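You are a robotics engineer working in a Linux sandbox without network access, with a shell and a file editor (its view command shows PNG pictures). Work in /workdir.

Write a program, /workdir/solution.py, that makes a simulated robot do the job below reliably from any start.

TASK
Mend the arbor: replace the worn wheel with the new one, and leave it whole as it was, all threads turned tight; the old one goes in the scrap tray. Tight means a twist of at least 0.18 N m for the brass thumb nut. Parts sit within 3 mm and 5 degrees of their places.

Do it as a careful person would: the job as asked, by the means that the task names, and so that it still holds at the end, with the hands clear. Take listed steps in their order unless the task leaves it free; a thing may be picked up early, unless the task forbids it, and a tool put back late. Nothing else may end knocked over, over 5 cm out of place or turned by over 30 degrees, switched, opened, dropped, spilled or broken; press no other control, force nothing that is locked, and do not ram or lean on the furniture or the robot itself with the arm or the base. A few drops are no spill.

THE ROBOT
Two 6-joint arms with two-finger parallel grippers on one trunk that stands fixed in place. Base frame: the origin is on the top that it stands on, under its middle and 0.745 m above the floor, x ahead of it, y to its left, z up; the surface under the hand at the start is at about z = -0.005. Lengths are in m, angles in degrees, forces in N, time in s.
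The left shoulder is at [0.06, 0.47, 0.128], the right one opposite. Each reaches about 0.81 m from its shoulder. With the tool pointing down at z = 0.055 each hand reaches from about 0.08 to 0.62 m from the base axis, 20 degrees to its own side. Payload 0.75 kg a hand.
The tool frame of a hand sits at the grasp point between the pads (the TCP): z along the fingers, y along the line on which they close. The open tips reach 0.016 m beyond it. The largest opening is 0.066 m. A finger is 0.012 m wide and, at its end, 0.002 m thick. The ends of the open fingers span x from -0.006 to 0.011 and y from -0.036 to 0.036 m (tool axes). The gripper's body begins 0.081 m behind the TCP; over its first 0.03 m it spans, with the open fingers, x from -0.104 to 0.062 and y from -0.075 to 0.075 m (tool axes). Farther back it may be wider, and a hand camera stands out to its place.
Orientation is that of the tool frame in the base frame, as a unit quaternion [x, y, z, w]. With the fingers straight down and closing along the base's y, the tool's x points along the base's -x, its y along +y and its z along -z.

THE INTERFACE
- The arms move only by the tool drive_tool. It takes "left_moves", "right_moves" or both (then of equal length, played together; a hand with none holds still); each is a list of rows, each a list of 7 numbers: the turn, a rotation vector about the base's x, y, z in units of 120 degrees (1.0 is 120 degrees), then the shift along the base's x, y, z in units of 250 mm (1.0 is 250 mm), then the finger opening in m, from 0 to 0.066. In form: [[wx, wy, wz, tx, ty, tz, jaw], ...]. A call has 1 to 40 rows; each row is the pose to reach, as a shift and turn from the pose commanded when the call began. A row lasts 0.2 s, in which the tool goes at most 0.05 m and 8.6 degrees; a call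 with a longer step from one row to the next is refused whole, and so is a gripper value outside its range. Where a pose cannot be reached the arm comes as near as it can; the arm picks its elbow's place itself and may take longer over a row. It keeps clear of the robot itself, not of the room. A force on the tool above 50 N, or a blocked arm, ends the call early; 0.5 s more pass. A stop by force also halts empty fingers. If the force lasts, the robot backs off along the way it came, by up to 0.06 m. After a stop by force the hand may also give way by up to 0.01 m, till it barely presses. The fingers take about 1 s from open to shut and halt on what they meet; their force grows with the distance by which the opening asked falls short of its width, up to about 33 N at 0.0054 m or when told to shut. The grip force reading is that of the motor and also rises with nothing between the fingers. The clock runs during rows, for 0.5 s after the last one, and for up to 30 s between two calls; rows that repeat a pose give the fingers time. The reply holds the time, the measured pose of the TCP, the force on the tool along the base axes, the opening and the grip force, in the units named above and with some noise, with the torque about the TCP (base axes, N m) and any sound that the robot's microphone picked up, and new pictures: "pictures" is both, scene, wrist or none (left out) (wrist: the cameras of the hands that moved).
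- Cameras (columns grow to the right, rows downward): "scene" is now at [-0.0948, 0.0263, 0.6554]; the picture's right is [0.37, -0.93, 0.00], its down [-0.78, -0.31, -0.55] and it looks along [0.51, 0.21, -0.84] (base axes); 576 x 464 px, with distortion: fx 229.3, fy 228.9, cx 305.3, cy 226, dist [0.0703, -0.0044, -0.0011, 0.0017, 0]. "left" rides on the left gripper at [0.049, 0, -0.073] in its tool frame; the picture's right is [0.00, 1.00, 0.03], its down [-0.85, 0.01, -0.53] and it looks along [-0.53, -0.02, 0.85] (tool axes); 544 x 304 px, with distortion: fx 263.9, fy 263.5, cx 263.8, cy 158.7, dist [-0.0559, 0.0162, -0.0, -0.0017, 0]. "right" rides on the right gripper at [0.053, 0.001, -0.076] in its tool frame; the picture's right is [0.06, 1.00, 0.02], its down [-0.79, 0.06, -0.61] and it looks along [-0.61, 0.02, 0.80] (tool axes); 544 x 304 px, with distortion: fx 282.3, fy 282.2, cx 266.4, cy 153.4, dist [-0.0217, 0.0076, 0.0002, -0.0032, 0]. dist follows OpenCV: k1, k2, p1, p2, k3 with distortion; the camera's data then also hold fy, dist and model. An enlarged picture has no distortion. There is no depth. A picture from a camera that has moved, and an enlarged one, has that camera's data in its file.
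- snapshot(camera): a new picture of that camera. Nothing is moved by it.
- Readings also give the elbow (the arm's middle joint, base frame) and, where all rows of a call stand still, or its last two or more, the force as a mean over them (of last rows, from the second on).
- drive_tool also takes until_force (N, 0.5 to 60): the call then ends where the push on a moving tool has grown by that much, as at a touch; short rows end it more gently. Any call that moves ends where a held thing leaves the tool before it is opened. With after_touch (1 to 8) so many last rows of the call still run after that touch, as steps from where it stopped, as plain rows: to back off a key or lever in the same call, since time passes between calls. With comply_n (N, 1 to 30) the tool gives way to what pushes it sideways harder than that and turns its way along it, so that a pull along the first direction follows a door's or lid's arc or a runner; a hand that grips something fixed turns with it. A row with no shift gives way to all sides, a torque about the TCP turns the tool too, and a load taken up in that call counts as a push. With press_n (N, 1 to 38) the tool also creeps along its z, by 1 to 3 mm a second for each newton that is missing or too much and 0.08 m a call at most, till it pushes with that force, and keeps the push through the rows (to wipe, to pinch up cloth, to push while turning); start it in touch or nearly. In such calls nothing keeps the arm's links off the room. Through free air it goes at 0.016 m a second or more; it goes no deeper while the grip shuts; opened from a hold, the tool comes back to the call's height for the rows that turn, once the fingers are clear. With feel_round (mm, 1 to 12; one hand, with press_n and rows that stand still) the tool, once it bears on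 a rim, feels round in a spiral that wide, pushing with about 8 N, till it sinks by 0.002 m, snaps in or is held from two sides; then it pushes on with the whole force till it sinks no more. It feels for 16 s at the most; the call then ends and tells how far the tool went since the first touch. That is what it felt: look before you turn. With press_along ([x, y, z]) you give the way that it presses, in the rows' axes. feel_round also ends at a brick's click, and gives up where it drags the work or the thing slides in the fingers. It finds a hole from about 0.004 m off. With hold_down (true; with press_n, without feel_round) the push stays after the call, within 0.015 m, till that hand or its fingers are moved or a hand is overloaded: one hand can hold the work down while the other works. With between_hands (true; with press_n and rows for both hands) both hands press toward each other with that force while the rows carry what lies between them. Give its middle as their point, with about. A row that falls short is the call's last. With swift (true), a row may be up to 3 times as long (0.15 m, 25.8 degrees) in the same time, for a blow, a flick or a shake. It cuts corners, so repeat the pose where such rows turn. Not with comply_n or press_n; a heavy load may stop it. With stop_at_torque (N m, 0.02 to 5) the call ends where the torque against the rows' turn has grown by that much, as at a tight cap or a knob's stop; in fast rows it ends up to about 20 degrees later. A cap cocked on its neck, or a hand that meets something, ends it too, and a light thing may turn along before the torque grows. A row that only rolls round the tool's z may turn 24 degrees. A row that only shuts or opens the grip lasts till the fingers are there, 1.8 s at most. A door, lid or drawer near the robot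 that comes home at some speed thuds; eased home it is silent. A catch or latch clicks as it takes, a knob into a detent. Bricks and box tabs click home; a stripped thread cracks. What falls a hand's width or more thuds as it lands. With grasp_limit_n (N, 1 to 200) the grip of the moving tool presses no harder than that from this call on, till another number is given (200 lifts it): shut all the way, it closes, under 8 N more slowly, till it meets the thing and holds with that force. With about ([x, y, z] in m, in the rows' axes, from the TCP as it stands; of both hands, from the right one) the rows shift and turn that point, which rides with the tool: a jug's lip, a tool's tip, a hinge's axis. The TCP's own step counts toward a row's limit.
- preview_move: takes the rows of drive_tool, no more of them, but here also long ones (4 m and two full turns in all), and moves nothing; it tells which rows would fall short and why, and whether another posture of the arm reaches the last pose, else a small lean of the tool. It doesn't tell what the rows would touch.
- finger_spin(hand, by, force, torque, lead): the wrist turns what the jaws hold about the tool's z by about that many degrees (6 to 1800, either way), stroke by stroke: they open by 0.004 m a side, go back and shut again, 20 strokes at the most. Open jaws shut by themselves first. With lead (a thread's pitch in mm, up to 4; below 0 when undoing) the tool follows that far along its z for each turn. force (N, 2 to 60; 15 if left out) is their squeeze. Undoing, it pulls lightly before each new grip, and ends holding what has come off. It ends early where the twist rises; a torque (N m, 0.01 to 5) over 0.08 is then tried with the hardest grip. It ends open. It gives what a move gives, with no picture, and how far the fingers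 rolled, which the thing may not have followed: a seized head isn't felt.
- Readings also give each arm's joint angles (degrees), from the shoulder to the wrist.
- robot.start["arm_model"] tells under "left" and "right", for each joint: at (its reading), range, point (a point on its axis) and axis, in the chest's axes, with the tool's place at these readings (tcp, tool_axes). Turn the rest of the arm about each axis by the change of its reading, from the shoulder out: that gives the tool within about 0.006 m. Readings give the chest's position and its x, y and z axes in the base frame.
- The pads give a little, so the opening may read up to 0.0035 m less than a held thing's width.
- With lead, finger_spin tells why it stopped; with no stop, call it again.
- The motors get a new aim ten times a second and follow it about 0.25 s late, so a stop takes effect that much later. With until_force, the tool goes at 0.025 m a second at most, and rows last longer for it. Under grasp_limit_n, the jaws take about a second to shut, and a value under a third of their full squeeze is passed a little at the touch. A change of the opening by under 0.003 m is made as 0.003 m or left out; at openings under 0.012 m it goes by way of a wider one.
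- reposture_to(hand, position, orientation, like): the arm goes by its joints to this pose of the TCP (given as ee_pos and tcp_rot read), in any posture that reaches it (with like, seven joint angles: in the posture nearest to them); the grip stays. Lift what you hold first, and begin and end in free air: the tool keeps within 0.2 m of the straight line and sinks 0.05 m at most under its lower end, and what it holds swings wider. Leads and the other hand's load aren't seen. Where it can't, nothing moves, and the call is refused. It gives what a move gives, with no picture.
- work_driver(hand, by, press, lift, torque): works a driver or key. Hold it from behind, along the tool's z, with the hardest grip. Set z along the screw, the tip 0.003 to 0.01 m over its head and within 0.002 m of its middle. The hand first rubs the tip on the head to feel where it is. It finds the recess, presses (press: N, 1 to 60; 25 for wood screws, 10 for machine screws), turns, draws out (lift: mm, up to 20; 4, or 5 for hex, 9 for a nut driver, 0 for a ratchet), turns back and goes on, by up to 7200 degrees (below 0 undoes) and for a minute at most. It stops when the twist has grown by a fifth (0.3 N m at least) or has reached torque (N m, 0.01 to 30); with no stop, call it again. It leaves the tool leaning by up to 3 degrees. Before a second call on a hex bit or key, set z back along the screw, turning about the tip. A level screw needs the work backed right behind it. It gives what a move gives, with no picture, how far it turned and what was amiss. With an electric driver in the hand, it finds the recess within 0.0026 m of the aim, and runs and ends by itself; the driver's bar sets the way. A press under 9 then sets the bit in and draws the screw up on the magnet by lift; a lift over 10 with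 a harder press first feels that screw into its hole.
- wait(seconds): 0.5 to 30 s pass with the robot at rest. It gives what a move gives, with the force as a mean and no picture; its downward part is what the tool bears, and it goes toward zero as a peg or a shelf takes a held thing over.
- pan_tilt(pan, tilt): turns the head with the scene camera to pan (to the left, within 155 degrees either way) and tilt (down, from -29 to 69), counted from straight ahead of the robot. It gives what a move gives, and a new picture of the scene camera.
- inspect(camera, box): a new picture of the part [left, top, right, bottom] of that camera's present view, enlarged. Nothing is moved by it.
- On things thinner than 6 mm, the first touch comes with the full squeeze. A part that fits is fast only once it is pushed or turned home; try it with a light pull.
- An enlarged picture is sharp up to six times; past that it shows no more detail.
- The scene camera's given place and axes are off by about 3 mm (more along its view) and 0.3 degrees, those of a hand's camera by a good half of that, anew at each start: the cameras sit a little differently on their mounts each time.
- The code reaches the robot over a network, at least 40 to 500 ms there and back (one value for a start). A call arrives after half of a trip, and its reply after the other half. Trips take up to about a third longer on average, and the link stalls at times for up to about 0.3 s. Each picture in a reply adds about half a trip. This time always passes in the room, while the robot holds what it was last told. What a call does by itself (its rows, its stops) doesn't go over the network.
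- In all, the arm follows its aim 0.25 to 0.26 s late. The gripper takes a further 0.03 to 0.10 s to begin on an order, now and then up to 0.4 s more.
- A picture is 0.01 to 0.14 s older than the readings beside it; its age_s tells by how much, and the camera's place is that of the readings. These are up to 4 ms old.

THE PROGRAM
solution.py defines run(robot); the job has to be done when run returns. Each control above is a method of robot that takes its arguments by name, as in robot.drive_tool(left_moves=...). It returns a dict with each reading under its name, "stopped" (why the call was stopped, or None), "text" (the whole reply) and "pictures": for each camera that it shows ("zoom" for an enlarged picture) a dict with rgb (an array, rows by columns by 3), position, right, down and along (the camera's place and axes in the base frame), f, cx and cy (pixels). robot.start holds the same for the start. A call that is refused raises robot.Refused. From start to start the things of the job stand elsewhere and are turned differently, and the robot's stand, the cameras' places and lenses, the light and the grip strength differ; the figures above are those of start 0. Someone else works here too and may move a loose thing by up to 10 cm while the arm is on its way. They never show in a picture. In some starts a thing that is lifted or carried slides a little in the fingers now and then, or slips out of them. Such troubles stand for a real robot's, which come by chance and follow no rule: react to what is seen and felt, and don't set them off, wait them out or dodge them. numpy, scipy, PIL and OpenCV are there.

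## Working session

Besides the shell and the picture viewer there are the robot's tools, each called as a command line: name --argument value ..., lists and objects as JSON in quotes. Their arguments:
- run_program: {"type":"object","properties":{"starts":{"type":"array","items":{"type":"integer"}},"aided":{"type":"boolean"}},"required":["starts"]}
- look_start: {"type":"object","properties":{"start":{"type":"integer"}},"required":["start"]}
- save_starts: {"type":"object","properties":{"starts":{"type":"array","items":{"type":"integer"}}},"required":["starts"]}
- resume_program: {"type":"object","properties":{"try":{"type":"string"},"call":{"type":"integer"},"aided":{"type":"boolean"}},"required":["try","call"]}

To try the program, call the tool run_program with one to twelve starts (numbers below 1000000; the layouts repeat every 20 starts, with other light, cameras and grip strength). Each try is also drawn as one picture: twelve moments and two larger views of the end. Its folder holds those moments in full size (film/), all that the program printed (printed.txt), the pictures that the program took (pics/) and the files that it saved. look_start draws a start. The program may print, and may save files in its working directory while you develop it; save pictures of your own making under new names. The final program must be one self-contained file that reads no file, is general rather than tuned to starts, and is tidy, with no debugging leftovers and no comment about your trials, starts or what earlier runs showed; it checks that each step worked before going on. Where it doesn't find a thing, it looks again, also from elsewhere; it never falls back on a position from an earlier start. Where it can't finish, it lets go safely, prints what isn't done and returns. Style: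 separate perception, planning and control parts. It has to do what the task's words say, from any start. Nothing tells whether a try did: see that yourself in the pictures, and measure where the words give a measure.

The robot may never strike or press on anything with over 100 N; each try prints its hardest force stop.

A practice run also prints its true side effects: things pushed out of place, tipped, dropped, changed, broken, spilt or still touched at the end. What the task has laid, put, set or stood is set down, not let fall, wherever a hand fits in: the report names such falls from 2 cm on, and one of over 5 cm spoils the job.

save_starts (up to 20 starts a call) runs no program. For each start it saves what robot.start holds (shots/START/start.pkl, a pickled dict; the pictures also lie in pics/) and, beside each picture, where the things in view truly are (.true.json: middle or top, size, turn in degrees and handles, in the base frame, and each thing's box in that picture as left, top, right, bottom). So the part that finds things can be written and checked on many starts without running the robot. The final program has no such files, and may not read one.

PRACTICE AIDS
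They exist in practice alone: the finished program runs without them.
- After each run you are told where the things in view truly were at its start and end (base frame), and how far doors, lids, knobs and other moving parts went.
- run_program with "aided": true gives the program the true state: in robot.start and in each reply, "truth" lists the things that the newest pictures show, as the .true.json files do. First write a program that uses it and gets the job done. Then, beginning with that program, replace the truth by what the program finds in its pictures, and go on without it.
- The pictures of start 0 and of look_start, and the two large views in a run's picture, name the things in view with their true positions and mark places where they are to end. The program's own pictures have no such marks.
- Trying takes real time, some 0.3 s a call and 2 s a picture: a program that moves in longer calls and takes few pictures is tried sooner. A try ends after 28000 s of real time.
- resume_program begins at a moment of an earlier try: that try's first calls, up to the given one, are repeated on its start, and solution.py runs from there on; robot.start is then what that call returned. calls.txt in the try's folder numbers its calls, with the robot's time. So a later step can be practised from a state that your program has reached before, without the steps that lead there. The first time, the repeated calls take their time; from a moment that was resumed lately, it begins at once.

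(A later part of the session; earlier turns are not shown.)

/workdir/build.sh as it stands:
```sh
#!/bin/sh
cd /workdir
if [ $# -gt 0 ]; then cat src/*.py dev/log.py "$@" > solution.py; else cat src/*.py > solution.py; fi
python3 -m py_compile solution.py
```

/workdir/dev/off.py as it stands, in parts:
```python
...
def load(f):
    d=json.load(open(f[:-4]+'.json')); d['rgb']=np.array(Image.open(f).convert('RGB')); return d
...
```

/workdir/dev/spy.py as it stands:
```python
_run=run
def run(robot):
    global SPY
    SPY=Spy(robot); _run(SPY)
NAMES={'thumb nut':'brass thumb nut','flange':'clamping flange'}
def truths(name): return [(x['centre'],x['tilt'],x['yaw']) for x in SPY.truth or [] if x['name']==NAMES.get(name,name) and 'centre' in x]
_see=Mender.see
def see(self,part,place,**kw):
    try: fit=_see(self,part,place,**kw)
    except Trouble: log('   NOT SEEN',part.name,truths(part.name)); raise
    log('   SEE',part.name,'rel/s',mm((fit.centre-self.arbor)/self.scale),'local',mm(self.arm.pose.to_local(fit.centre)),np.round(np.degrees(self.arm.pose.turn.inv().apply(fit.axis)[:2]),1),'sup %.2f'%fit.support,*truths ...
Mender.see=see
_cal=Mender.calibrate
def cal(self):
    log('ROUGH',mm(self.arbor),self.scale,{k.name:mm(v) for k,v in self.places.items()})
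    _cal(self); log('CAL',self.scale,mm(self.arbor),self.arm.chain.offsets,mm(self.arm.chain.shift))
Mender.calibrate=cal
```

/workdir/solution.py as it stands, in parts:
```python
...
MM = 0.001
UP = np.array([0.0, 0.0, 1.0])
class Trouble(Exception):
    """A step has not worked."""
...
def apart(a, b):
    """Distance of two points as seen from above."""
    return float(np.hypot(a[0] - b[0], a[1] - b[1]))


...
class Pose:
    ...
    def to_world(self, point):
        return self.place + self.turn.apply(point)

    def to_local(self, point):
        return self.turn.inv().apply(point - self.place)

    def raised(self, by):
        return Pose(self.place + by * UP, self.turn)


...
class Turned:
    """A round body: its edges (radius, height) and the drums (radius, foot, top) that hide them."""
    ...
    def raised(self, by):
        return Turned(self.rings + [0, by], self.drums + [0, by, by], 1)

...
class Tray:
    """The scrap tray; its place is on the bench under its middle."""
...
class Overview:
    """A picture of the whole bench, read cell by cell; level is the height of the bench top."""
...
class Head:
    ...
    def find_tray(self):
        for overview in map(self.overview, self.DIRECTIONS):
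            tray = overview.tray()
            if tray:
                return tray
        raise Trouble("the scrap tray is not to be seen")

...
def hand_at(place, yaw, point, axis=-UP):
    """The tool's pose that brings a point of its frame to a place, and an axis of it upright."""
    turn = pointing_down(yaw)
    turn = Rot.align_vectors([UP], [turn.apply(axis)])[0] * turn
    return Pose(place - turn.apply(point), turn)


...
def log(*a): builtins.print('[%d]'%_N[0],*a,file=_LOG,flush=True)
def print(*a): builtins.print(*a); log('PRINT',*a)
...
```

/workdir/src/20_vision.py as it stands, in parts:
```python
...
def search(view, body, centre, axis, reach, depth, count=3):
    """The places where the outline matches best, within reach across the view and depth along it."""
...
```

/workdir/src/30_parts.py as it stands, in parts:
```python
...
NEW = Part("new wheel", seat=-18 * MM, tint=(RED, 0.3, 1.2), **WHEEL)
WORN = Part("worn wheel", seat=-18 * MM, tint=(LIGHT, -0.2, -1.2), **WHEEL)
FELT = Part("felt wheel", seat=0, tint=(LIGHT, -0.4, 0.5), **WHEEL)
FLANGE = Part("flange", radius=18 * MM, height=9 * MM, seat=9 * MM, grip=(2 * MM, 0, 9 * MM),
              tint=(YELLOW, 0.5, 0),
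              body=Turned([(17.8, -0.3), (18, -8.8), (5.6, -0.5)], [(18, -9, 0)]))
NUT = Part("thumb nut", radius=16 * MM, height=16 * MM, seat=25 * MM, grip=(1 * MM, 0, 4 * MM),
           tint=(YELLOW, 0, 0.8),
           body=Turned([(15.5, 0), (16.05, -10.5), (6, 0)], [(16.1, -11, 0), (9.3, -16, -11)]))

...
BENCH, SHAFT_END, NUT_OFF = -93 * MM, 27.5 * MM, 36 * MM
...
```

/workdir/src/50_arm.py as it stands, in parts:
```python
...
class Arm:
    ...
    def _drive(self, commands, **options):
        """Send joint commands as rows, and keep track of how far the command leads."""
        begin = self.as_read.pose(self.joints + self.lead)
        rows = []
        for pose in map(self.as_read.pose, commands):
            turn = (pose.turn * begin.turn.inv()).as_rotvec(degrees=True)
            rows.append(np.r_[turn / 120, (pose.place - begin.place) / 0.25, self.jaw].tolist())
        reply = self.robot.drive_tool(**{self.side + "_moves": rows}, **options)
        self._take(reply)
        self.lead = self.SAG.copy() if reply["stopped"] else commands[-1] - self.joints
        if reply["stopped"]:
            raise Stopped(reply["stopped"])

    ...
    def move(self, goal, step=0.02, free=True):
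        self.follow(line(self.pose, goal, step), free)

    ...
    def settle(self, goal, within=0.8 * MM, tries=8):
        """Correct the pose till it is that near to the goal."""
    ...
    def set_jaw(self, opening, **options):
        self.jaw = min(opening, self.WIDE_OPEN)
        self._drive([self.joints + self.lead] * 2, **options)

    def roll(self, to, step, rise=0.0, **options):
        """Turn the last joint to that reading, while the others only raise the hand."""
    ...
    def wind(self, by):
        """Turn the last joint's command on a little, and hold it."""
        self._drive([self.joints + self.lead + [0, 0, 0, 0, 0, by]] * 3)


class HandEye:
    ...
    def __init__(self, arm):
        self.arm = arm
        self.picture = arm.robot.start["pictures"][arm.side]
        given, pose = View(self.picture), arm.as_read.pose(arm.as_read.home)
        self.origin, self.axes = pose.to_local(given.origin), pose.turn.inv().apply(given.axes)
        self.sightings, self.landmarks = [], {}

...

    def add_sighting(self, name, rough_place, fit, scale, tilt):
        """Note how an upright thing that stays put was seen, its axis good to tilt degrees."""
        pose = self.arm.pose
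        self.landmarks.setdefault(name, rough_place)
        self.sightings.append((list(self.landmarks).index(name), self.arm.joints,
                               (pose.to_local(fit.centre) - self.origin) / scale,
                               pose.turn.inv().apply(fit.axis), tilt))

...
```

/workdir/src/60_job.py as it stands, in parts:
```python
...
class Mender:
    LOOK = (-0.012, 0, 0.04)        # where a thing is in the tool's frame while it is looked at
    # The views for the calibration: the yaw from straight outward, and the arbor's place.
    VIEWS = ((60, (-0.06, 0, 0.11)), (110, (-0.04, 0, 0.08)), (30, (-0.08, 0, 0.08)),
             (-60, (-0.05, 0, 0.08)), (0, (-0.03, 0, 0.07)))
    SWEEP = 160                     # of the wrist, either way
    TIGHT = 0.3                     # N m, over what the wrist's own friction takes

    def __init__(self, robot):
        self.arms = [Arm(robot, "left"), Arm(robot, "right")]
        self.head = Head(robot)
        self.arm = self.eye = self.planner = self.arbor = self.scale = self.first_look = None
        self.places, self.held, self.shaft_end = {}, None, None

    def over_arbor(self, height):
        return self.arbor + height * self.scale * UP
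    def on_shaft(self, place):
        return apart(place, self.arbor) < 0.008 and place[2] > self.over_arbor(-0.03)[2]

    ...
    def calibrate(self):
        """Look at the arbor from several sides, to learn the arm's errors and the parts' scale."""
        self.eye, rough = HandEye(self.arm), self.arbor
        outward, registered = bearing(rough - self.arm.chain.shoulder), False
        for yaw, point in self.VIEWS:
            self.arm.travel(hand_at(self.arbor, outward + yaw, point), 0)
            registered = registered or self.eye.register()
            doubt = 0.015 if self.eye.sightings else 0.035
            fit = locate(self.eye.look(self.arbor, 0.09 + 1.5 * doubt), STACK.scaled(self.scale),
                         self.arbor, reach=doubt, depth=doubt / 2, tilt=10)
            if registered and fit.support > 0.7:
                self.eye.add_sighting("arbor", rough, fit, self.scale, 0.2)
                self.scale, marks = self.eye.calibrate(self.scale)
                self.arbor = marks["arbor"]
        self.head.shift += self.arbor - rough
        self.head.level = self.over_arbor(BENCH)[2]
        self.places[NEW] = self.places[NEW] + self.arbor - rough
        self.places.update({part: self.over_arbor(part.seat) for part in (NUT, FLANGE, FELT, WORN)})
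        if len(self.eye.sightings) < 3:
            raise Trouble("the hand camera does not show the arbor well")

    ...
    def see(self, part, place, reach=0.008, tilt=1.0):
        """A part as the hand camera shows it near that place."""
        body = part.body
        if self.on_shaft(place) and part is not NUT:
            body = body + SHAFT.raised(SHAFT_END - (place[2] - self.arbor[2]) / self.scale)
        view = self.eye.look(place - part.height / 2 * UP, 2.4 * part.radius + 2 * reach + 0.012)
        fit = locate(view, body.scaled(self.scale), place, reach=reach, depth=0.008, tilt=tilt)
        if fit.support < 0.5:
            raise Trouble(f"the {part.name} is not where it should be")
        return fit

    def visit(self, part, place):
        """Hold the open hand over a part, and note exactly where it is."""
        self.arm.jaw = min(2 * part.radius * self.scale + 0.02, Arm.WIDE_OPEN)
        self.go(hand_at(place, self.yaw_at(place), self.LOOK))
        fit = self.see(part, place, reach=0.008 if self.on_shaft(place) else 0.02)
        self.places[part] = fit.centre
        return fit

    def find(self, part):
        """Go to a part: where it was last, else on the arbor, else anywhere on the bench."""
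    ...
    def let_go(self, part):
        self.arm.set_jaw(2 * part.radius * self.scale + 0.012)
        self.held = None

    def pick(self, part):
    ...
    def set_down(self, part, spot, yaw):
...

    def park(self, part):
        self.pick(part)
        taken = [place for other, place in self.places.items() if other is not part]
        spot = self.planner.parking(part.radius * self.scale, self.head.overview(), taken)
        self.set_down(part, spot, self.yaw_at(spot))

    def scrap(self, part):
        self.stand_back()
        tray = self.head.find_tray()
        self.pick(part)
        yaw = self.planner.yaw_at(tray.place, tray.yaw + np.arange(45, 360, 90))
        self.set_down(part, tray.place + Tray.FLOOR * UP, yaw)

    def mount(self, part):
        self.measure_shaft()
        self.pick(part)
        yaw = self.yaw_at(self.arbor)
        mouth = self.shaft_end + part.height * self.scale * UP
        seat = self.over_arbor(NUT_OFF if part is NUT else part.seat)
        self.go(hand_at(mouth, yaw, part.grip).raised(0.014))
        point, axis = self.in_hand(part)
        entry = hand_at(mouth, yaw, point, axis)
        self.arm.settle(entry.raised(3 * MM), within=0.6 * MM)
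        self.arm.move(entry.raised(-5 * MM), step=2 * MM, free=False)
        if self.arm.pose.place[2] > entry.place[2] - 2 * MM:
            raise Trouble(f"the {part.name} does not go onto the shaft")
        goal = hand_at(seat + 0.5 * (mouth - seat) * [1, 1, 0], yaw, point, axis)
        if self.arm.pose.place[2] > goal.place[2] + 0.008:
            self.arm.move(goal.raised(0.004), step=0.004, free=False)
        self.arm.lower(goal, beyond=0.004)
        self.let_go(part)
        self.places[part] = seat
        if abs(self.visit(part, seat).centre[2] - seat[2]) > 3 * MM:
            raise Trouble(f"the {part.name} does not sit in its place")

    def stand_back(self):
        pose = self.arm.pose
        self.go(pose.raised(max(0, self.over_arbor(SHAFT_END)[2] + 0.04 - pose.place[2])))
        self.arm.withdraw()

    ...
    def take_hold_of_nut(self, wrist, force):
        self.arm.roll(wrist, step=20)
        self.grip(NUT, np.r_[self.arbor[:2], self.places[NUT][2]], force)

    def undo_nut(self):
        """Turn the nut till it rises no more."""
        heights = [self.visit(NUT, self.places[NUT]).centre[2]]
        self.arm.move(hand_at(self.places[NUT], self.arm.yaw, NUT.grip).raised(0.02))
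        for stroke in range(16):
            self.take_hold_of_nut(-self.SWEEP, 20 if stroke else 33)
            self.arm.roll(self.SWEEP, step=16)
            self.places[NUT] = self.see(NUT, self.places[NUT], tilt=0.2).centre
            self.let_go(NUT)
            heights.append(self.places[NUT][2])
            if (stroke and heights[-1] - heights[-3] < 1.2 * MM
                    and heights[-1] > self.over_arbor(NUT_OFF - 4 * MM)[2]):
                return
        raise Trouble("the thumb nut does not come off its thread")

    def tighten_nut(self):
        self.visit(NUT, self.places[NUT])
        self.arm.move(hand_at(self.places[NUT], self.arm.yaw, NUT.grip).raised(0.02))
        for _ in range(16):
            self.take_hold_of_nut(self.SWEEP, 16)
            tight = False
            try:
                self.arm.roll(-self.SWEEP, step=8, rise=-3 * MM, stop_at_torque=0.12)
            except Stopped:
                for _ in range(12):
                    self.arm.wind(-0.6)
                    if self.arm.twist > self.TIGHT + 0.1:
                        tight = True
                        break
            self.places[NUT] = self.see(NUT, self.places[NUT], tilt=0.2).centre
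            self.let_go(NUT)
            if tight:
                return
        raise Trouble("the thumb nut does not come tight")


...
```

```bash
cd /workdir && python3 - <<'E'
import re
def sub(f,a,b,n=1):
    s=open(f).read(); assert s.count(a)>=1,(f,a); open(f,'w').write(s.replace(a,b) if n==0 else s.replace(a,b,n))
f='src/30_parts.py'
sub(f,"Turned([(17.8, -0.3), (18, -8.8), (5.6, -0.5)], [(18, -9, 0)])","Turned([(17.5, 0), (18, -1.1), (6.1, 0), (5.3, -0.8)], [(18, -9, 0)])")
sub(f,"[(15.5, 0), (16.05, -10.5), (6, 0)]","[(15.5, 0), (16.05, -10.8), (6.2, 0)]")
f='src/50_arm.py'
s=open(f).read()
s=s[:s.index("    def add_sighting")]+'''    def add_sighting(self, fit, scale):
        """Note how the landmark, an upright thing that stays put, was seen."""
        pose = self.arm.pose
        self.sightings.append((self.arm.joints, (pose.to_local(fit.centre) - self.origin) / scale,
                               pose.turn.inv().apply(fit.axis)))

    def calibrate(self, rough_place, rough_scale):
        """Fit the arm's errors to all sightings; returns the landmark's place and scale."""
        chain = self.arm.chain

        def adopt(x):
            chain.offsets, chain.shift = x[:6] * [1.5, 1, 1, 3, 3, 3], x[6:9] * 5 * MM
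            return rough_place + x[9:12] * [3, 3, 6] * MM, rough_scale * (1 + 0.02 * x[12])

        def misfit(x):
            place, scale = adopt(x)
            errors = [x]
            for joints, sight, axis in self.sightings:
                pose = chain.pose(joints)
                miss = pose.to_world(self.origin + scale * sight) - place
                errors += [miss / (0.3 * MM), np.degrees(pose.turn.apply(axis)[:2]) / 0.2]
            return np.concatenate(errors)

        return adopt(least_squares(misfit, np.zeros(13), loss="soft_l1", f_scale=2, max_nfev=25).x)


'''
s=s.replace("self.sightings, self.landmarks = [], {}","self.sightings = []")
open(f,'w').write(s)
f='src/60_job.py'
sub(f,'''                self.eye.add_sighting("arbor", rough, fit, self.scale, 0.2)
                self.scale, marks = self.eye.calibrate(self.scale)
                self.arbor = marks["arbor"]
''','''                self.eye.add_sighting(fit, self.scale)
                self.arbor, self.scale = self.eye.calibrate(rough, self.scale)
''')
s=open(f).read()
a=s.index("    def tighten_nut"); 
s=s[:a]+'''    def run_nut_down(self):
        """Turn the nut with a light grip till it bears on the flange, and keep hold of it."""
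        self.approach_nut()
        for _ in range(14):
            self.take_hold_of_nut(self.SWEEP, 14)
            try:
                self.arm.roll(30 - self.SWEEP, step=8, rise=-3 * MM, stop_at_torque=0.12)
            except Stopped:
                if self.nut_height() < NUT.seat + 3.5 * MM:
                    return
            self.nut_height()
            self.let_go(NUT)
        raise Trouble("the thumb nut does not run down its thread")

    def tighten_nut(self):
        self.run_nut_down()
        self.arm.set_jaw(0, grasp_limit_n=200)
        twists = []
        for _ in range(30):
            self.arm.wind(-1.0)
            twists.append(self.arm.twist - self.WRIST_FRICTION)
            if len(twists) > 1 and min(twists[-2:]) > 1.7 * self.TIGHT:
                break
        self.let_go(NUT)
        if min(twists[-2:]) < 1.15 * self.TIGHT:
            raise Trouble("the thumb nut has not come tight")

    # -- When something goes wrong

    def free_hand(self):
        """Put down what the hand still holds, and open it."""
        if self.held and self.arm.width > self.held.radius:
            self.put_aside(self.held)
        self.held = None
        if self.arm and self.arm.jaw == 0:
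            self.arm.set_jaw(self.arm.width + 0.012)

    def attempt(self, step, tries=4):
        for tries_left in reversed(range(tries)):
            try:
                self.free_hand()
                return step()
            except Trouble as trouble:
                if not tries_left:
                    raise
                print(f"  {trouble}; trying again")

    def give_up(self):
        with suppress(Trouble):
            self.attempt(self.stand_back)


def run(robot):
    mender = Mender(robot)
    steps = [("find the things", mender.survey), ("calibrate the arm", mender.calibrate),
             *((f"take off the {part.name}", partial(mender.take_off, part))
               for part in (NUT, FLANGE, FELT)),
             ("put the worn wheel in the scrap tray", partial(mender.scrap, WORN)),
             *((f"fit the {part.name}", partial(mender.mount, part))
               for part in (NEW, FELT, FLANGE, NUT)),
             ("tighten the thumb nut", mender.tighten_nut),
             ("take the hand clear", mender.stand_back)]
    for index, (name, step) in enumerate(steps):
        print(name)
        try:
            mender.attempt(step)
        except Trouble as trouble:
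            mender.give_up()
            print(f"Stopped: {trouble}. Not done: {'; '.join(name for name, _ in steps[index:])}.")
            return
    print("The arbor is mended.")
'''
s=s.replace('''    TIGHT = 0.3                     # N m, over what the wrist's own friction takes
''','''    TIGHT, WRIST_FRICTION = 0.18, 0.09      # N m
''')
s=s.replace('''    def park(self, part):
        self.pick(part)
        taken''','''    def take_off(self, part):
        if part is NUT and self.on_shaft(self.find(NUT).centre):
            self.undo_nut()
        self.pick(part)
        self.put_aside(part)

    def put_aside(self, part):
        taken''')
s=s.replace('''        self.set_down(part, tray.place + Tray.FLOOR * UP, yaw)
''','''        self.set_down(part, tray.place + Tray.FLOOR * UP, yaw)
        self.stand_back()
        if apart(self.head.find_tray().place, self.places[part]) > 0.045:
            raise Trouble(f"the {part.name} is not in the tray")
''')
s=s.replace('''        self.arm.settle(entry.raised(3 * MM), within=0.6 * MM)
''','''        self.arm.move(entry.raised(6 * MM), step=4 * MM)
        self.arm.settle(entry.raised(3 * MM), within=0.6 * MM)
''')
a=s.index("    def undo_nut"); b=s.index("    def run_nut_down")
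s=s[:a]+'''    def approach_nut(self):
        self.arm.move(hand_at(self.places[NUT], self.arm.yaw, NUT.grip).raised(0.02))

    def nut_height(self):
        self.places[NUT] = self.see(NUT, self.places[NUT], tilt=0.2).centre
        return (self.places[NUT][2] - self.arbor[2]) / self.scale

    def undo_nut(self):
        """Turn the nut till it rises no more."""
        heights = [(self.places[NUT][2] - self.arbor[2]) / self.scale]
        self.approach_nut()
        for stroke in range(16):
            self.take_hold_of_nut(-self.SWEEP, 20 if stroke else 33)
            self.arm.roll(self.SWEEP, step=16)
            heights.append(self.nut_height())
            self.let_go(NUT)
            if stroke and heights[-1] - heights[-3] < 1.2 * MM and heights[-1] > NUT_OFF - 4 * MM:
                return
        raise Trouble("the thumb nut does not come off its thread")

'''+s[b:]
s=s.replace('''        self.approach_nut()
        for _ in range(14):''','''        self.visit(NUT, self.places[NUT])
        self.approach_nut()
        for _ in range(14):''')
s=s.replace("if fit.support < 0.5:","if fit.support < 0.62 or abs(fit.centre[2] - place[2]) > 0.012:")
s=s.replace('''    def give_up(self):
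        with suppress(Trouble):
            self.attempt(self.stand_back)''','''    def give_up(self):
        if self.eye:
            with suppress(Trouble):
                self.attempt(self.stand_back)''')
open(f,'w').write(s)
sub('src/50_arm.py','''        reply = self.robot.drive_tool(**{self.side + "_moves": rows}, **options)
''','''        try:
            reply = self.robot.drive_tool(**{self.side + "_moves": rows}, **options)
        except self.robot.Refused as refusal:
            raise Trouble(f"a move was refused ({refusal})") from refusal
''')
E
python3 -c "
import pickle;d=pickle.load(open('/workdir/shots/0/start.pkl','rb'));print(d['arm_model']['left']['range'])"
cat >> dev/spy.py <<'E'
_tray=Overview.tray
def tray(self):
    t=_tray(self); log('TRAY',t); return t
Overview.tray=tray
E
./build.sh && wc -l solution.py
```

```text
[[-175.0, 175.0], [-104.0, 70.0], [0.0, 0.0], [2.0, 178.0], [-175.0, 175.0], [-105.0, 126.0], [-175.0, 175.0]]
1155 solution.py
```

run_program --starts '[62]'

```text
start 62: the program ran to its end; ended at 679 s after 515 calls; force stops 0; side effects: none; picture: runs/019_start62/film.png
truly, at the start (base frame, m): new wheel middle [0.108, 0.207, 0.006], turned 134.0 degrees; felt wheel middle [0.291, 0.053, 0.081], turned -95.0 degrees; clamping flange middle [0.291, 0.053, 0.095], turned -95.0 degrees; brass thumb nut middle [0.291, 0.053, 0.11], turned 86.0 degrees; worn wheel middle [0.291, 0.053, 0.063], turned -95.0 degrees; scrap tray top [0.362, 0.238, 0.0], turned -140.0 degrees; scrap tray middle [0.362, 0.238, 0.009], turned 40.0 degrees; arbor leaflet middle [0.597, 0.244, 0.138], turned -100.0 degrees; brass bell middle [0.357, -0.531, 0.015], turned -96.0 degrees; gear shifter middle [0.29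, -0.503, 0.003], turned -96.0 degrees; lock ring middle [0.337, -0.439, 0.001], turned -41.0 degrees; brake lever middle [0.412, -0.413, 0.045], turned -86.0 degrees; blue bar end middle [0.229, -0.413, 0.007], turned -130.0 degrees; vee block middle [0.234, 0.592, 0.016], turned -105.0 degrees; vee block middle [0.328, 0.642, 0.016], turned -66.0 degrees; lock ring middle [0.275, -0.31, 0.001], turned -90.0 degrees
truly, at the end (base frame, m): new wheel middle [0.291, 0.053, 0.063], turned 150.0 degrees; felt wheel middle [0.291, 0.053, 0.081], turned -97.0 degrees; clamping flange middle [0.29, 0.052, 0.095], turned -108.0 degrees; brass thumb nut middle [0.291, 0.053, 0.108], turned 53.0 degrees; worn wheel middle [0.366, 0.232, 0.009], turned 141.0 degrees; scrap tray top [0.364, 0.236, 0.0], turned -140.0 degrees; brass bell middle [0.357, -0.531, 0.015], turned -96.0 degrees; gear shifter middle [0.29, -0.503, 0.003], turned -96.0 degrees; lock ring middle [0.337, -0.439, 0.001], turned -41.0 degrees; brake lever middle [0.412, -0.413, 0.045], turned -86.0 degrees; blue bar end middle [0.229, -0.413, 0.007], turned -130.0 degrees; scrap tray middle [0.364, 0.236, 0.009], turned 40.0 degrees; lock ring middle [0.275, -0.31, 0.001], turned -90.0 degrees; handlebar leaflet middle [0.572, -0.393, 0.138], turned -95.0 degrees; vee block middle [0.234, 0.592, 0.016], turned -105.0 degrees; spacer pillar middle [0.166, 0.605, 0.02], turned -137.0 degrees
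find the things
calibrate the arm
take off the thumb nut
  stopped in row 7 (left hand): the held thing left the tool; the commanded pose is now the measured one; trying again
take off the flange
take off the felt wheel
put the worn wheel in the scrap tray
fit the new wheel
fit the felt wheel
fit the flange
  the flange does not go onto the shaft; trying again
fit the thumb nut
tighten the thumb nut
take the hand clear
The arbor is mended.
```

View /workdir/runs/019_start62/film.png

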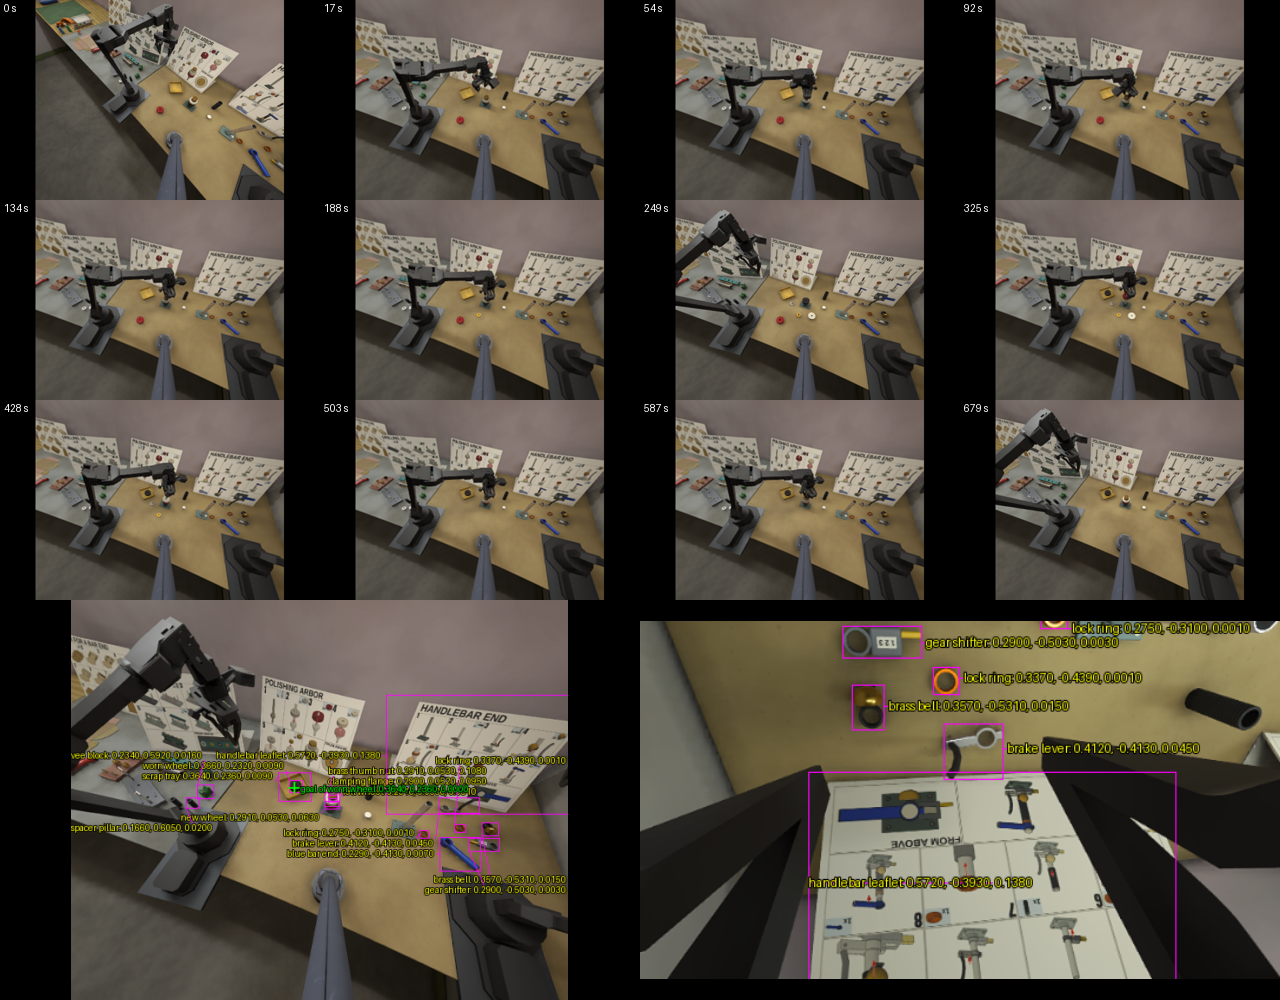

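```bash
cd /workdir && cp -r src backup/src_019 && ls runs/019_start62 && grep -n "left the tool" -B8 -A8 runs/019_start62/calls.txt | cut -c1-220
```

```text
calls.txt
film
film.png
pics
printed.txt
solution.py
```

```bash
cd /workdir && sed -n 18,135p runs/019_start62/calls.txt | cut -c1-130 | awk '{printf "%s | ", $0} NR%2==0{print ""}' | head -70; ls runs/019_start62/pics | grep png | tr '\n' ' '
```

```text
18 20.9 s drive_tool | 19 20.9 s inspect | 
20 21.8 s drive_tool | 21 22.6 s drive_tool | 
22 24.8 s drive_tool | 23 26.4 s drive_tool | 
24 27.1 s drive_tool | 25 28.1 s drive_tool | 
26 29.1 s drive_tool | 27 29.9 s drive_tool | 
28 30.6 s drive_tool | 29 32.0 s drive_tool | 
30 32.8 s drive_tool | 31 35.4 s drive_tool | 
32 38.0 s drive_tool | 33 38.0 s inspect | 
34 39.3 s drive_tool | 35 40.1 s drive_tool | 
36 42.2 s drive_tool | 37 44.4 s drive_tool | 
38 45.2 s drive_tool | 39 46.0 s drive_tool | 
40 47.6 s drive_tool | 41 48.3 s drive_tool | 
42 50.9 s drive_tool | 43 53.7 s drive_tool | 
44 53.8 s inspect | 45 55.0 s drive_tool | 
46 55.8 s drive_tool | 47 58.2 s drive_tool | 
48 60.4 s drive_tool | 49 61.2 s drive_tool | 
50 62.0 s drive_tool | 51 62.7 s drive_tool | 
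52 64.3 s drive_tool | 53 65.1 s drive_tool | 
54 67.7 s drive_tool | 55 70.3 s drive_tool | 
56 70.4 s inspect | 57 71.7 s drive_tool | 
58 72.5 s drive_tool | 59 74.6 s drive_tool | 
60 76.8 s drive_tool | 61 77.6 s drive_tool | 
62 78.4 s drive_tool | 63 80.0 s drive_tool | 
64 80.8 s drive_tool | 65 83.4 s drive_tool | 
66 86.0 s drive_tool | 67 86.1 s inspect | 
68 87.3 s drive_tool | 69 88.1 s drive_tool | 
70 90.3 s drive_tool | 71 92.5 s drive_tool | 
72 93.3 s drive_tool | 73 95.1 s drive_tool | 
74 95.9 s drive_tool | 75 98.4 s drive_tool | 
76 101.0 s drive_tool | 77 101.1 s inspect | 
78 102.4 s drive_tool | 79 103.1 s drive_tool | 
80 105.5 s drive_tool | 81 107.7 s drive_tool | 
82 108.9 s drive_tool | 83 109.7 s drive_tool | 
84 110.4 s drive_tool | 85 111.8 s drive_tool | 
86 112.6 s drive_tool | 87 114.9 s drive_tool | 
88 116.1 s drive_tool | 89 117.2 s drive_tool | 
90 119.6 s drive_tool | 91 119.7 s inspect | 
92 120.7 s drive_tool | 93 121.5 s drive_tool | 
94 123.7 s drive_tool | 95 125.5 s drive_tool | 
96 126.4 s drive_tool | 97 127.2 s drive_tool | 
98 128.0 s drive_tool | 99 128.8 s drive_tool | 
100 129.5 s drive_tool | 101 130.9 s drive_tool | 
102 131.7 s drive_tool | 103 134.2 s drive_tool | 
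104 136.8 s drive_tool | 105 136.9 s inspect | 
106 138.2 s drive_tool | 107 138.9 s drive_tool | 
108 141.1 s drive_tool | 109 143.4 s drive_tool | 
110 144.2 s drive_tool | 111 144.9 s drive_tool | 
112 146.5 s drive_tool | 113 147.3 s drive_tool | 
114 149.9 s drive_tool | 115 152.5 s drive_tool | 
116 152.5 s inspect | 117 153.8 s drive_tool | 
118 154.8 s drive_tool | 119 161.0 s drive_tool | 
120 161.1 s inspect | 121 162.8 s drive_tool | 
122 164.7 s drive_tool | 123 166.1 s drive_tool | 
124 167.9 s drive_tool | 125 168.0 s inspect | 
126 168.1 s snapshot | 127 169.0 s drive_tool | 
128 170.4 s drive_tool | 129 172.2 s drive_tool | 
130 172.2 s inspect | 131 174.1 s drive_tool | 
132 174.9 s drive_tool | 133 175.7 s drive_tool | 
134 176.7 s drive_tool | 135 177.4 s drive_tool | 
000_left.png 000_right.png 000_scene.png 001_scene.png 002_zoom.png 003_scene.png 004_zoom.png 005_scene.png 006_scene.png 008_zoom.png 009_zoom.png 012_zoom.png 014_zoom.png 017_zoom.png 019_zoom.png 021_zoom.png 038_zoom.png 052_zoom.png 066_zoom.png 080_zoom.png 092_zoom.png 109_zoom.png 125_zoom.png 138_zoom.png 143_zoom.png 148_zoom.png 149_scene.png 153_zoom.png 162_zoom.png 166_zoom.png 175_zoom.png 176_scene.png 180_zoom.png 188_zoom.png 193_zoom.png 200_zoom.png 201_scene.png 205_zoom.png 215_zoom.png 220_scene.png 223_zoom.png 236_zoom.png 240_zoom.png 249_zoom.png 255_scene.png 258_zoom.png 262_zoom.png 272_zoom.png 276_zoom.png 295_zoom.png 298_zoom.png 303_zoom.png 309_zoom.png 313_zoom.png 330_zoom.png 333_zoom.png 338_zoom.png 343_zoom.png 347_zoom.png 359_scene.png 363_zoom.png 371_zoom.png 376_zoom.png 380_zoom.png 388_zoom.png 393_zoom.png 413_zoom.png 415_zoom.png 420_zoom.png 428_zoom.png 432_zoom.png 450_zoom.png 452_zoom.png 466_zoom.png 483_zoom.png 493_zoom.png 503_zoom.png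 519_zoom.png 533_zoom.png 543_zoom.png 
```

```bash
cd /workdir && ./build.sh dev/spy.py
```

```text
(no output)
```

run_program --starts '[62,60,63,68]' --aided true

```text
start 62: the program ran to its end; ended at 584 s after 449 calls; force stops 0; side effects: none; picture: runs/020_start62/film.png
truly, at the start (base frame, m): new wheel middle [0.108, 0.207, 0.006], turned 134.0 degrees; felt wheel middle [0.291, 0.053, 0.081], turned -95.0 degrees; clamping flange middle [0.291, 0.053, 0.095], turned -95.0 degrees; brass thumb nut middle [0.291, 0.053, 0.11], turned 86.0 degrees; worn wheel middle [0.291, 0.053, 0.063], turned -95.0 degrees; scrap tray top [0.362, 0.238, 0.0], turned -140.0 degrees; scrap tray middle [0.362, 0.238, 0.009], turned 40.0 degrees; arbor leaflet middle [0.597, 0.244, 0.138], turned -100.0 degrees; brass bell middle [0.357, -0.531, 0.015], turned -96.0 degrees; gear shifter middle [0.29, -0.503, 0.003], turned -96.0 degrees; lock ring middle [0.337, -0.439, 0.001], turned -41.0 degrees; brake lever middle [0.412, -0.413, 0.045], turned -86.0 degrees; blue bar end middle [0.229, -0.413, 0.007], turned -130.0 degrees; vee block middle [0.234, 0.592, 0.016], turned -105.0 degrees; vee block middle [0.328, 0.642, 0.016], turned -66.0 degrees; lock ring middle [0.275, -0.31, 0.001], turned -90.0 degrees
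truly, at the end (base frame, m): new wheel middle [0.291, 0.052, 0.063], turned 150.0 degrees; felt wheel middle [0.29, 0.053, 0.081], turned -98.0 degrees; clamping flange middle [0.291, 0.053, 0.095], turned -99.0 degrees; brass thumb nut middle [0.291, 0.053, 0.108], turned -170.0 degrees; worn wheel middle [0.363, 0.232, 0.009], turned -129.0 degrees; scrap tray top [0.363, 0.237, 0.0], turned -140.0 degrees; brass bell middle [0.357, -0.531, 0.015], turned -96.0 degrees; gear shifter middle [0.29, -0.503, 0.003], turned -96.0 degrees; lock ring middle [0.337, -0.439, 0.001], turned -41.0 degrees; brake lever middle [0.412, -0.413, 0.045], turned -86.0 degrees; blue bar end middle [0.229, -0.413, 0.007], turned -130.0 degrees; scrap tray middle [0.363, 0.237, 0.009], turned 40.0 degrees; lock ring middle [0.275, -0.31, 0.001], turned -90.0 degrees; handlebar leaflet middle [0.572, -0.393, 0.138], turned -95.0 degrees; vee block middle [0.234, 0.592, 0.016], turned -105.0 degrees; spacer pillar middle [0.166, 0.605, 0.02], turned -137.0 degrees
find the things
calibrate the arm
take off the thumb nut
take off the flange
take off the felt wheel
put the worn wheel in the scrap tray
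fit the new wheel
fit the felt wheel
fit the flange
fit the thumb nut
tighten the thumb nut
take the hand clear
The arbor is mended.

start 60: the program ran to its end; ended at 652 s after 440 calls; force stops 0; side effects: none; picture: runs/020_start60/film.png
truly, at the start (base frame, m): new wheel middle [0.067, 0.313, 0.005], turned 158.0 degrees; felt wheel middle [0.136, 0.094, 0.086], turned -77.0 degrees; clamping flange middle [0.136, 0.094, 0.1], turned -77.0 degrees; brass thumb nut middle [0.136, 0.094, 0.114], turned -77.0 degrees; worn wheel middle [0.136, 0.094, 0.066], turned -77.0 degrees; scrap tray top [0.184, 0.226, -0.001], turned 88.0 degrees; gear shifter middle [0.289, -0.437, 0.002], turned -77.0 degrees; brass bell middle [0.401, -0.42, 0.015], turned -56.0 degrees; arbor leaflet middle [0.402, 0.28, 0.127], turned -77.0 degrees; blue bar end middle [0.195, -0.406, 0.007], turned -50.0 degrees; lock ring middle [0.322, -0.341, 0.0], turned -80.0 degrees; brake lever middle [0.385, -0.27, 0.049], turned -110.0 degrees; lock ring middle [0.25, -0.243, 0.0], turned -68.0 degrees; handlebar leaflet middle [0.54, -0.244, 0.127], turned -77.0 degrees; scrap tray middle [0.184, 0.226, 0.009], turned -92.0 degrees
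truly, at the end (base frame, m): new wheel middle [0.136, 0.094, 0.066], turned 168.0 degrees; felt wheel middle [0.136, 0.094, 0.086], turned -87.0 degrees; clamping flange middle [0.136, 0.094, 0.1], turned -78.0 degrees; brass thumb nut middle [0.136, 0.094, 0.114], turned 12.0 degrees; worn wheel middle [0.19, 0.225, 0.009], turned -43.0 degrees; scrap tray top [0.184, 0.226, -0.001], turned 88.0 degrees; arbor leaflet middle [0.402, 0.28, 0.127], turned -77.0 degrees; gear shifter middle [0.289, -0.437, 0.002], turned -77.0 degrees; brass bell middle [0.401, -0.42, 0.015], turned -56.0 degrees; blue bar end middle [0.195, -0.406, 0.007], turned -50.0 degrees; lock ring middle [0.322, -0.341, 0.0], turned -80.0 degrees; scrap tray middle [0.184, 0.226, 0.009], turned -92.0 degrees; brake lever middle [0.385, -0.27, 0.049], turned -110.0 degrees; arbor shaft middle [0.136, 0.094, 0.063], turned -79.0 degrees; lock ring middle [0.25, -0.243, 0.0], turned -68.0 degrees; handlebar leaflet middle [0.54, -0.244, 0.127], turned -77.0 degrees
find the things
calibrate the arm
take off the thumb nut
take off the flange
take off the felt wheel
put the worn wheel in the scrap tray
fit the new wheel
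fit the felt wheel
fit the flange
fit the thumb nut
tighten the thumb nut
take the hand clear
The arbor is mended.

start 63: the program ran to its end; ended at 706 s after 526 calls; force stops 0; side effects: none; picture: runs/020_start63/film.png
truly, at the start (base frame, m): new wheel middle [0.375, 0.037, 0.002], turned -72.0 degrees; felt wheel middle [0.301, 0.089, 0.071], turned -88.0 degrees; clamping flange middle [0.301, 0.089, 0.084], turned -88.0 degrees; brass thumb nut middle [0.301, 0.089, 0.098], turned -166.0 degrees; worn wheel middle [0.301, 0.089, 0.055], turned -88.0 degrees; scrap tray top [0.172, 0.262, -0.003], turned -140.0 degrees; scrap tray middle [0.172, 0.262, 0.006], turned 40.0 degrees; gear shifter middle [0.354, -0.518, 0.0], turned -94.0 degrees; arbor shaft middle [0.301, 0.089, 0.052], turned -88.0 degrees; blue bar end middle [0.215, -0.393, 0.005], turned -126.0 degrees; brass bell middle [0.441, -0.471, 0.013], turned -100.0 degrees; brake lever middle [0.43, -0.355, 0.044], turned -85.0 degrees; lock ring middle [0.358, -0.339, -0.002], turned -145.0 degrees; arbor leaflet middle [0.572, 0.222, 0.137], turned -89.0 degrees; lock ring middle [0.305, -0.28, -0.002], turned -60.0 degrees; spacer pillar middle [0.152, 0.57, 0.018], turned -130.0 degrees
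truly, at the end (base frame, m): new wheel middle [0.301, 0.089, 0.055], turned -64.0 degrees; felt wheel middle [0.301, 0.089, 0.071], turned -94.0 degrees; clamping flange middle [0.301, 0.089, 0.084], turned -94.0 degrees; brass thumb nut middle [0.301, 0.089, 0.096], turned -27.0 degrees; worn wheel middle [0.169, 0.255, 0.006], turned -127.0 degrees; scrap tray top [0.173, 0.26, -0.003], turned -140.0 degrees; gear shifter middle [0.354, -0.518, 0.0], turned -94.0 degrees; blue bar end middle [0.215, -0.393, 0.005], turned -126.0 degrees; brass bell middle [0.441, -0.471, 0.013], turned -100.0 degrees; scrap tray middle [0.173, 0.26, 0.006], turned 40.0 degrees; brake lever middle [0.43, -0.355, 0.044], turned -85.0 degrees; lock ring middle [0.358, -0.339, -0.002], turned -145.0 degrees; lock ring middle [0.305, -0.28, -0.002], turned -60.0 degrees; spacer pillar middle [0.152, 0.57, 0.018], turned -130.0 degrees; arbor shaft middle [0.301, 0.089, 0.052], turned -90.0 degrees; arbor leaflet middle [0.572, 0.222, 0.137], turned -89.0 degrees
find the things
calibrate the arm
take off the thumb nut
take off the flange
take off the felt wheel
put the worn wheel in the scrap tray
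fit the new wheel
fit the felt wheel
fit the flange
  the flange does not go onto the shaft; trying again
fit the thumb nut
tighten the thumb nut
take the hand clear
The arbor is mended.

start 68: the program ran to its end; ended at 745 s after 466 calls; force stops 0; side effects: none; picture: runs/020_start68/film.png
truly, at the start (base frame, m): new wheel middle [0.059, 0.289, 0.003], turned -63.0 degrees; felt wheel middle [0.203, 0.119, 0.08], turned -86.0 degrees; clamping flange middle [0.203, 0.119, 0.094], turned -86.0 degrees; brass thumb nut middle [0.203, 0.119, 0.107], turned -86.0 degrees; worn wheel middle [0.203, 0.119, 0.062], turned -86.0 degrees; scrap tray top [0.207, 0.261, -0.002], turned 91.0 degrees; gear shifter middle [0.293, -0.458, 0.001], turned -90.0 degrees; brass bell middle [0.354, -0.381, 0.015], turned -60.0 degrees; arbor leaflet middle [0.492, 0.306, 0.128], turned -88.0 degrees; scrap tray middle [0.207, 0.261, 0.006], turned -89.0 degrees; lock ring middle [0.281, -0.343, -0.001], turned -97.0 degrees; brake lever middle [0.347, -0.236, 0.049], turned -125.0 degrees; blue bar end middle [0.166, -0.298, 0.006], turned -74.0 degrees; handlebar leaflet middle [0.549, -0.279, 0.128], turned -86.0 degrees; lock ring middle [0.228, -0.253, -0.001], turned -59.0 degrees
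truly, at the end (base frame, m): new wheel middle [0.203, 0.119, 0.062], turned -3.0 degrees; felt wheel middle [0.203, 0.119, 0.08], turned -86.0 degrees; clamping flange middle [0.203, 0.119, 0.094], turned -90.0 degrees; brass thumb nut middle [0.203, 0.119, 0.107], turned -23.0 degrees; worn wheel middle [0.209, 0.261, 0.007], turned -62.0 degrees; scrap tray top [0.207, 0.261, -0.002], turned 91.0 degrees; gear shifter middle [0.293, -0.458, 0.001], turned -90.0 degrees; brass bell middle [0.354, -0.381, 0.015], turned -60.0 degrees; arbor leaflet middle [0.492, 0.306, 0.128], turned -88.0 degrees; scrap tray middle [0.207, 0.261, 0.006], turned -89.0 degrees; lock ring middle [0.281, -0.343, -0.001], turned -97.0 degrees; arbor shaft middle [0.203, 0.119, 0.059], turned -87.0 degrees; brake lever middle [0.347, -0.236, 0.049], turned -125.0 degrees; blue bar end middle [0.166, -0.298, 0.006], turned -74.0 degrees; handlebar leaflet middle [0.549, -0.279, 0.128], turned -86.0 degrees; lock ring middle [0.228, -0.253, -0.001], turned -59.0 degrees
find the things
calibrate the arm
take off the thumb nut
take off the flange
take off the felt wheel
put the worn wheel in the scrap tray
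fit the new wheel
fit the felt wheel
fit the flange
fit the thumb nut
tighten the thumb nut
take the hand clear
The arbor is mended.
```

```bash
cd /workdir && cat > dev/tight.py <<'E'
import sys,re
for r in sys.argv[1:]:
    L=open(r+'/log.txt').read().split('\n')
    idx=[i for i,l in enumerate(L) if 'PRINT tighten' in l]
    if not idx: print(r,'no tighten'); continue
    L=L[idx[0]:]; out=[]; hard=False
    for l in L:
        m=re.search(r'M \[.*, (.*?)\] w (\S+) (\S+) J6 (\S+)',l)
        if 'SEE' in l: out.append('h%s'%re.search(r'rel/s \[(.*?)\]',l)[1].split()[2])
        if 'PRINT' in l and 'tighten' not in l: out.append(l[l.index('PRINT'):][:50])
        if not m: continue
        if 'STOP' in l: out.append('STOP@%s(%s)'%(m[4],m[1]))
        if 'grasp_limit_n=200' in l: hard=True; out.append('G%s'%m[3])
        if hard and float(m[3])<5: hard=False; out.append('open@%s'%m[4])
        if hard: out.append('%s'%m[1])
    print(r,*out)
E
python3 dev/tight.py runs/020_*; grep -n "does not go onto" -B32 runs/020_start63/log.txt | cut -c1-230
```

```text
runs/020_start60 h34.1 h32.5 h31.7 h29.9 h28.7 h27.6 h26.5 STOP@36.2(-0.05) h26.1 G30.6 -0.01 0.07 0.16 0.16 0.14 0.19 0.12 0.13 0.26 0.33 0.31 0.3 0.41 0.41 open@23.7 PRINT take the hand clear PRINT The arbor is mended.
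runs/020_start62 h34.8 h34. h32.4 h30.9 h29.5 h28.6 h27.2 STOP@50.0(-0.07) h26.9 G31.2 -0.03 0.1 0.02 0.1 0.34 0.59 0.57 open@44.7 PRINT take the hand clear PRINT The arbor is mended.
runs/020_start63 h35.3 h33.7 h33. h31.6 h30.1 h28.5 h27.8 h26.3 STOP@87.0(-0.08) h26.3 G31.8 -0.05 0.07 0.05 0.16 0.24 0.26 0.33 0.31 0.3 0.28 0.31 0.26 0.31 0.4 0.46 open@73.8 PRINT take the hand clear PRINT The arbor is mended.
runs/020_start68 h36.6 h35.3 h34.1 h32.9 h32. h30.2 h29.7 h28. h27.2 STOP@92.6(-0.05) h26.7 G31.5 -0.04 0.09 0.09 0.12 0.33 0.6 0.65 open@87.7 PRINT take the hand clear PRINT The arbor is mended.
539-[313]      goal [182.8  63.7  36.1] err [-0.2  0.7 -3.2] [ 0.3  0.2 -0.1]
540-[314]   d 1 t 394.5 [197.1  67.3  39.4] F [1.0, -1.9, -2.2] M [0.06, -0.05, -0.04] w 0.0529 0.1 J6 -56.7 
541-[314]      goal [182.8  63.7  36.1] err [-0.1  0.2 -0.3] [-0.1  0.  -0.1]
542-[315]   d 6 t 396.3 [196.8  66.1  16.2] F [1.4, -1.3, 2.0] M [0.04, 0.08, -0.06] w 0.0529 0.1 J6 -56.4 
543-[315]      goal [182.8  63.7  12.1] err [-0.1 -0.7  0.6] [-0.1 -0.1  0.3]
544-[316]   d 2 grasp_limit_n=30 t 397.8 [196.7  66.1  15.3] F [-0.5, 1.0, 2.2] M [-0.07, -0.06, -0.04] w 0.0321 33.1 J6 -56.4 
545-[317]   d 5 t 399.4 [196.8  66.9  33.6] F [-0.6, 1.0, -3.9] M [-0.06, -0.07, 0.0] w 0.0321 32.6 J6 -56.4 
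546-[317]      goal [182.6  63.   31.8] err [-0.2  0.5 -1.8] [0.4 0.2 0.1]
547-[318] fit 44 at [183.8  65.2  20.7] off [ 0.2 -0.  -0.3] tilt [ 0.34 -0.48] sup 0.79
548-[318]    SEE flange rel/s [-120.9  -21.9  -63.2] local [2.1 0.1 9.3] [0.1 0.1] sup 0.79 ([0.301, 0.089, 0.042], 0, -90.0) ([0.192, 0.067, 0.016], 1, -162.0) ([0.301, 0.089, 0.052], 0, -88.0)
549-[319]   d 6 t 401.6 [198.6  68.2 150.1] F [-0.1, -0.9, -2.9] M [-0.01, -0.09, 0.02] w 0.0321 33.2 J6 -56.4 
550-[319]      goal [182.4  63.6 144. ] err [ 0.8 -0.3  2.4] [-0.3 -0.1  0.1]
551-[320]   d 12 t 404.6 [309.3  92.1 149.3] F [-3.3, 5.8, -1.8] M [-0.03, -0.11, -0.07] w 0.0321 32.4 J6 0.8 
552-[320]      goal [295.8  83.1 144. ] err [0.7 1.2 1.3] [ 0.1 -0.4 -0.1]
553-[321]   d 1 t 405.5 [308.6  89.8 139.9] F [0.4, -0.2, 2.1] M [0.05, -0.04, -0.08] w 0.0321 32.9 J6 1.1 
554-[321]      goal [295.8  83.1 135.2] err [-0.  -1.   0.7] [-0.   0.1  0.2]
555-[322] fit 45 at [294.8  84.  126.9] off [ 0.   0.2 -0. ] tilt [ 0.4  -0.15] sup 0.87
556-[322]    SEE flange rel/s [-0.1 -1.3 52.5] local [2.2 0.1 9. ] [-0.3  0.1] sup 0.87 ([0.301, 0.089, 0.042], 0, -90.0) ([0.301, 0.088, 0.123], 0, -90.0) ([0.301, 0.089, 0.052], 0, -88.0)
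557-[323]   d 3 t 407.0 [309.2  90.7 130.7] F [0.3, -0.6, 1.8] M [0.0, 0.07, -0.05] w 0.0321 32.4 J6 1.1 
558-[323]      goal [295.8  82.8 127.2] err [ 0.6  0.3 -0.6] [ 0.3 -0.   0.2]
559-[324]   d 1 t 407.9 [309.1  91.1 126.2] F [2.4, -5.3, 0.4] M [0.07, 0.0, -0.02] w 0.0321 33.2 J6 1.0 
560-[324]      goal [295.8  82.8 124.2] err [ 0.5  0.7 -2. ] [ 0.1 -0.1  0.1]
561-[325]   d 1 t 408.8 [308.5  91.8 126.6] F [0.4, 0.3, -1.6] M [0.03, -0.03, 0.0] w 0.0321 33.5 J6 1.0 
562-[325]      goal [295.8  82.8 124.2] err [-0.1  1.4 -1.6] [0.3 0.1 0.1]
563-[326]   d 1 t 409.6 [308.2  90.  126.3] F [1.4, -2.7, -1.9] M [0.1, 0.0, -0.03] w 0.0321 32.8 J6 1.1 
564-[326]      goal [295.8  82.8 124.2] err [-0.4 -0.4 -1.9] [-0.1  0.1  0.2]
565-[327]   d 1 t 410.4 [308.6  90.4 126.7] F [0.1, -0.7, -4.1] M [-0.09, 0.04, 0.07] w 0.0321 32.5 J6 1.0 
566-[327]      goal [295.8  82.8 124.2] err [ 0.   0.  -1.5] [-0.1 -0.   0.1]
567-[328]   d 1 t 411.3 [308.9  90.2 128.3] F [0.1, -0.3, -3.0] M [-0.06, 0.01, 0.05] w 0.0321 33.0 J6 1.0 
568-[328]      goal [295.8  82.8 124.2] err [ 0.3 -0.2  0.1] [0.  0.  0.1]
569-[329]   d 5 t 412.9 [308.9  89.1 123.7] F [-0.2, -0.7, 1.2] M [0.07, -0.01, 0.07] w 0.0321 33.1 J6 0.5 
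570-[329]      goal [295.8  82.8 116.2] err [ 0.3 -1.2  3.6] [-0.3 -0.  -0.4]
571:[329] PRINT   the flange does not go onto the shaft; trying again
```

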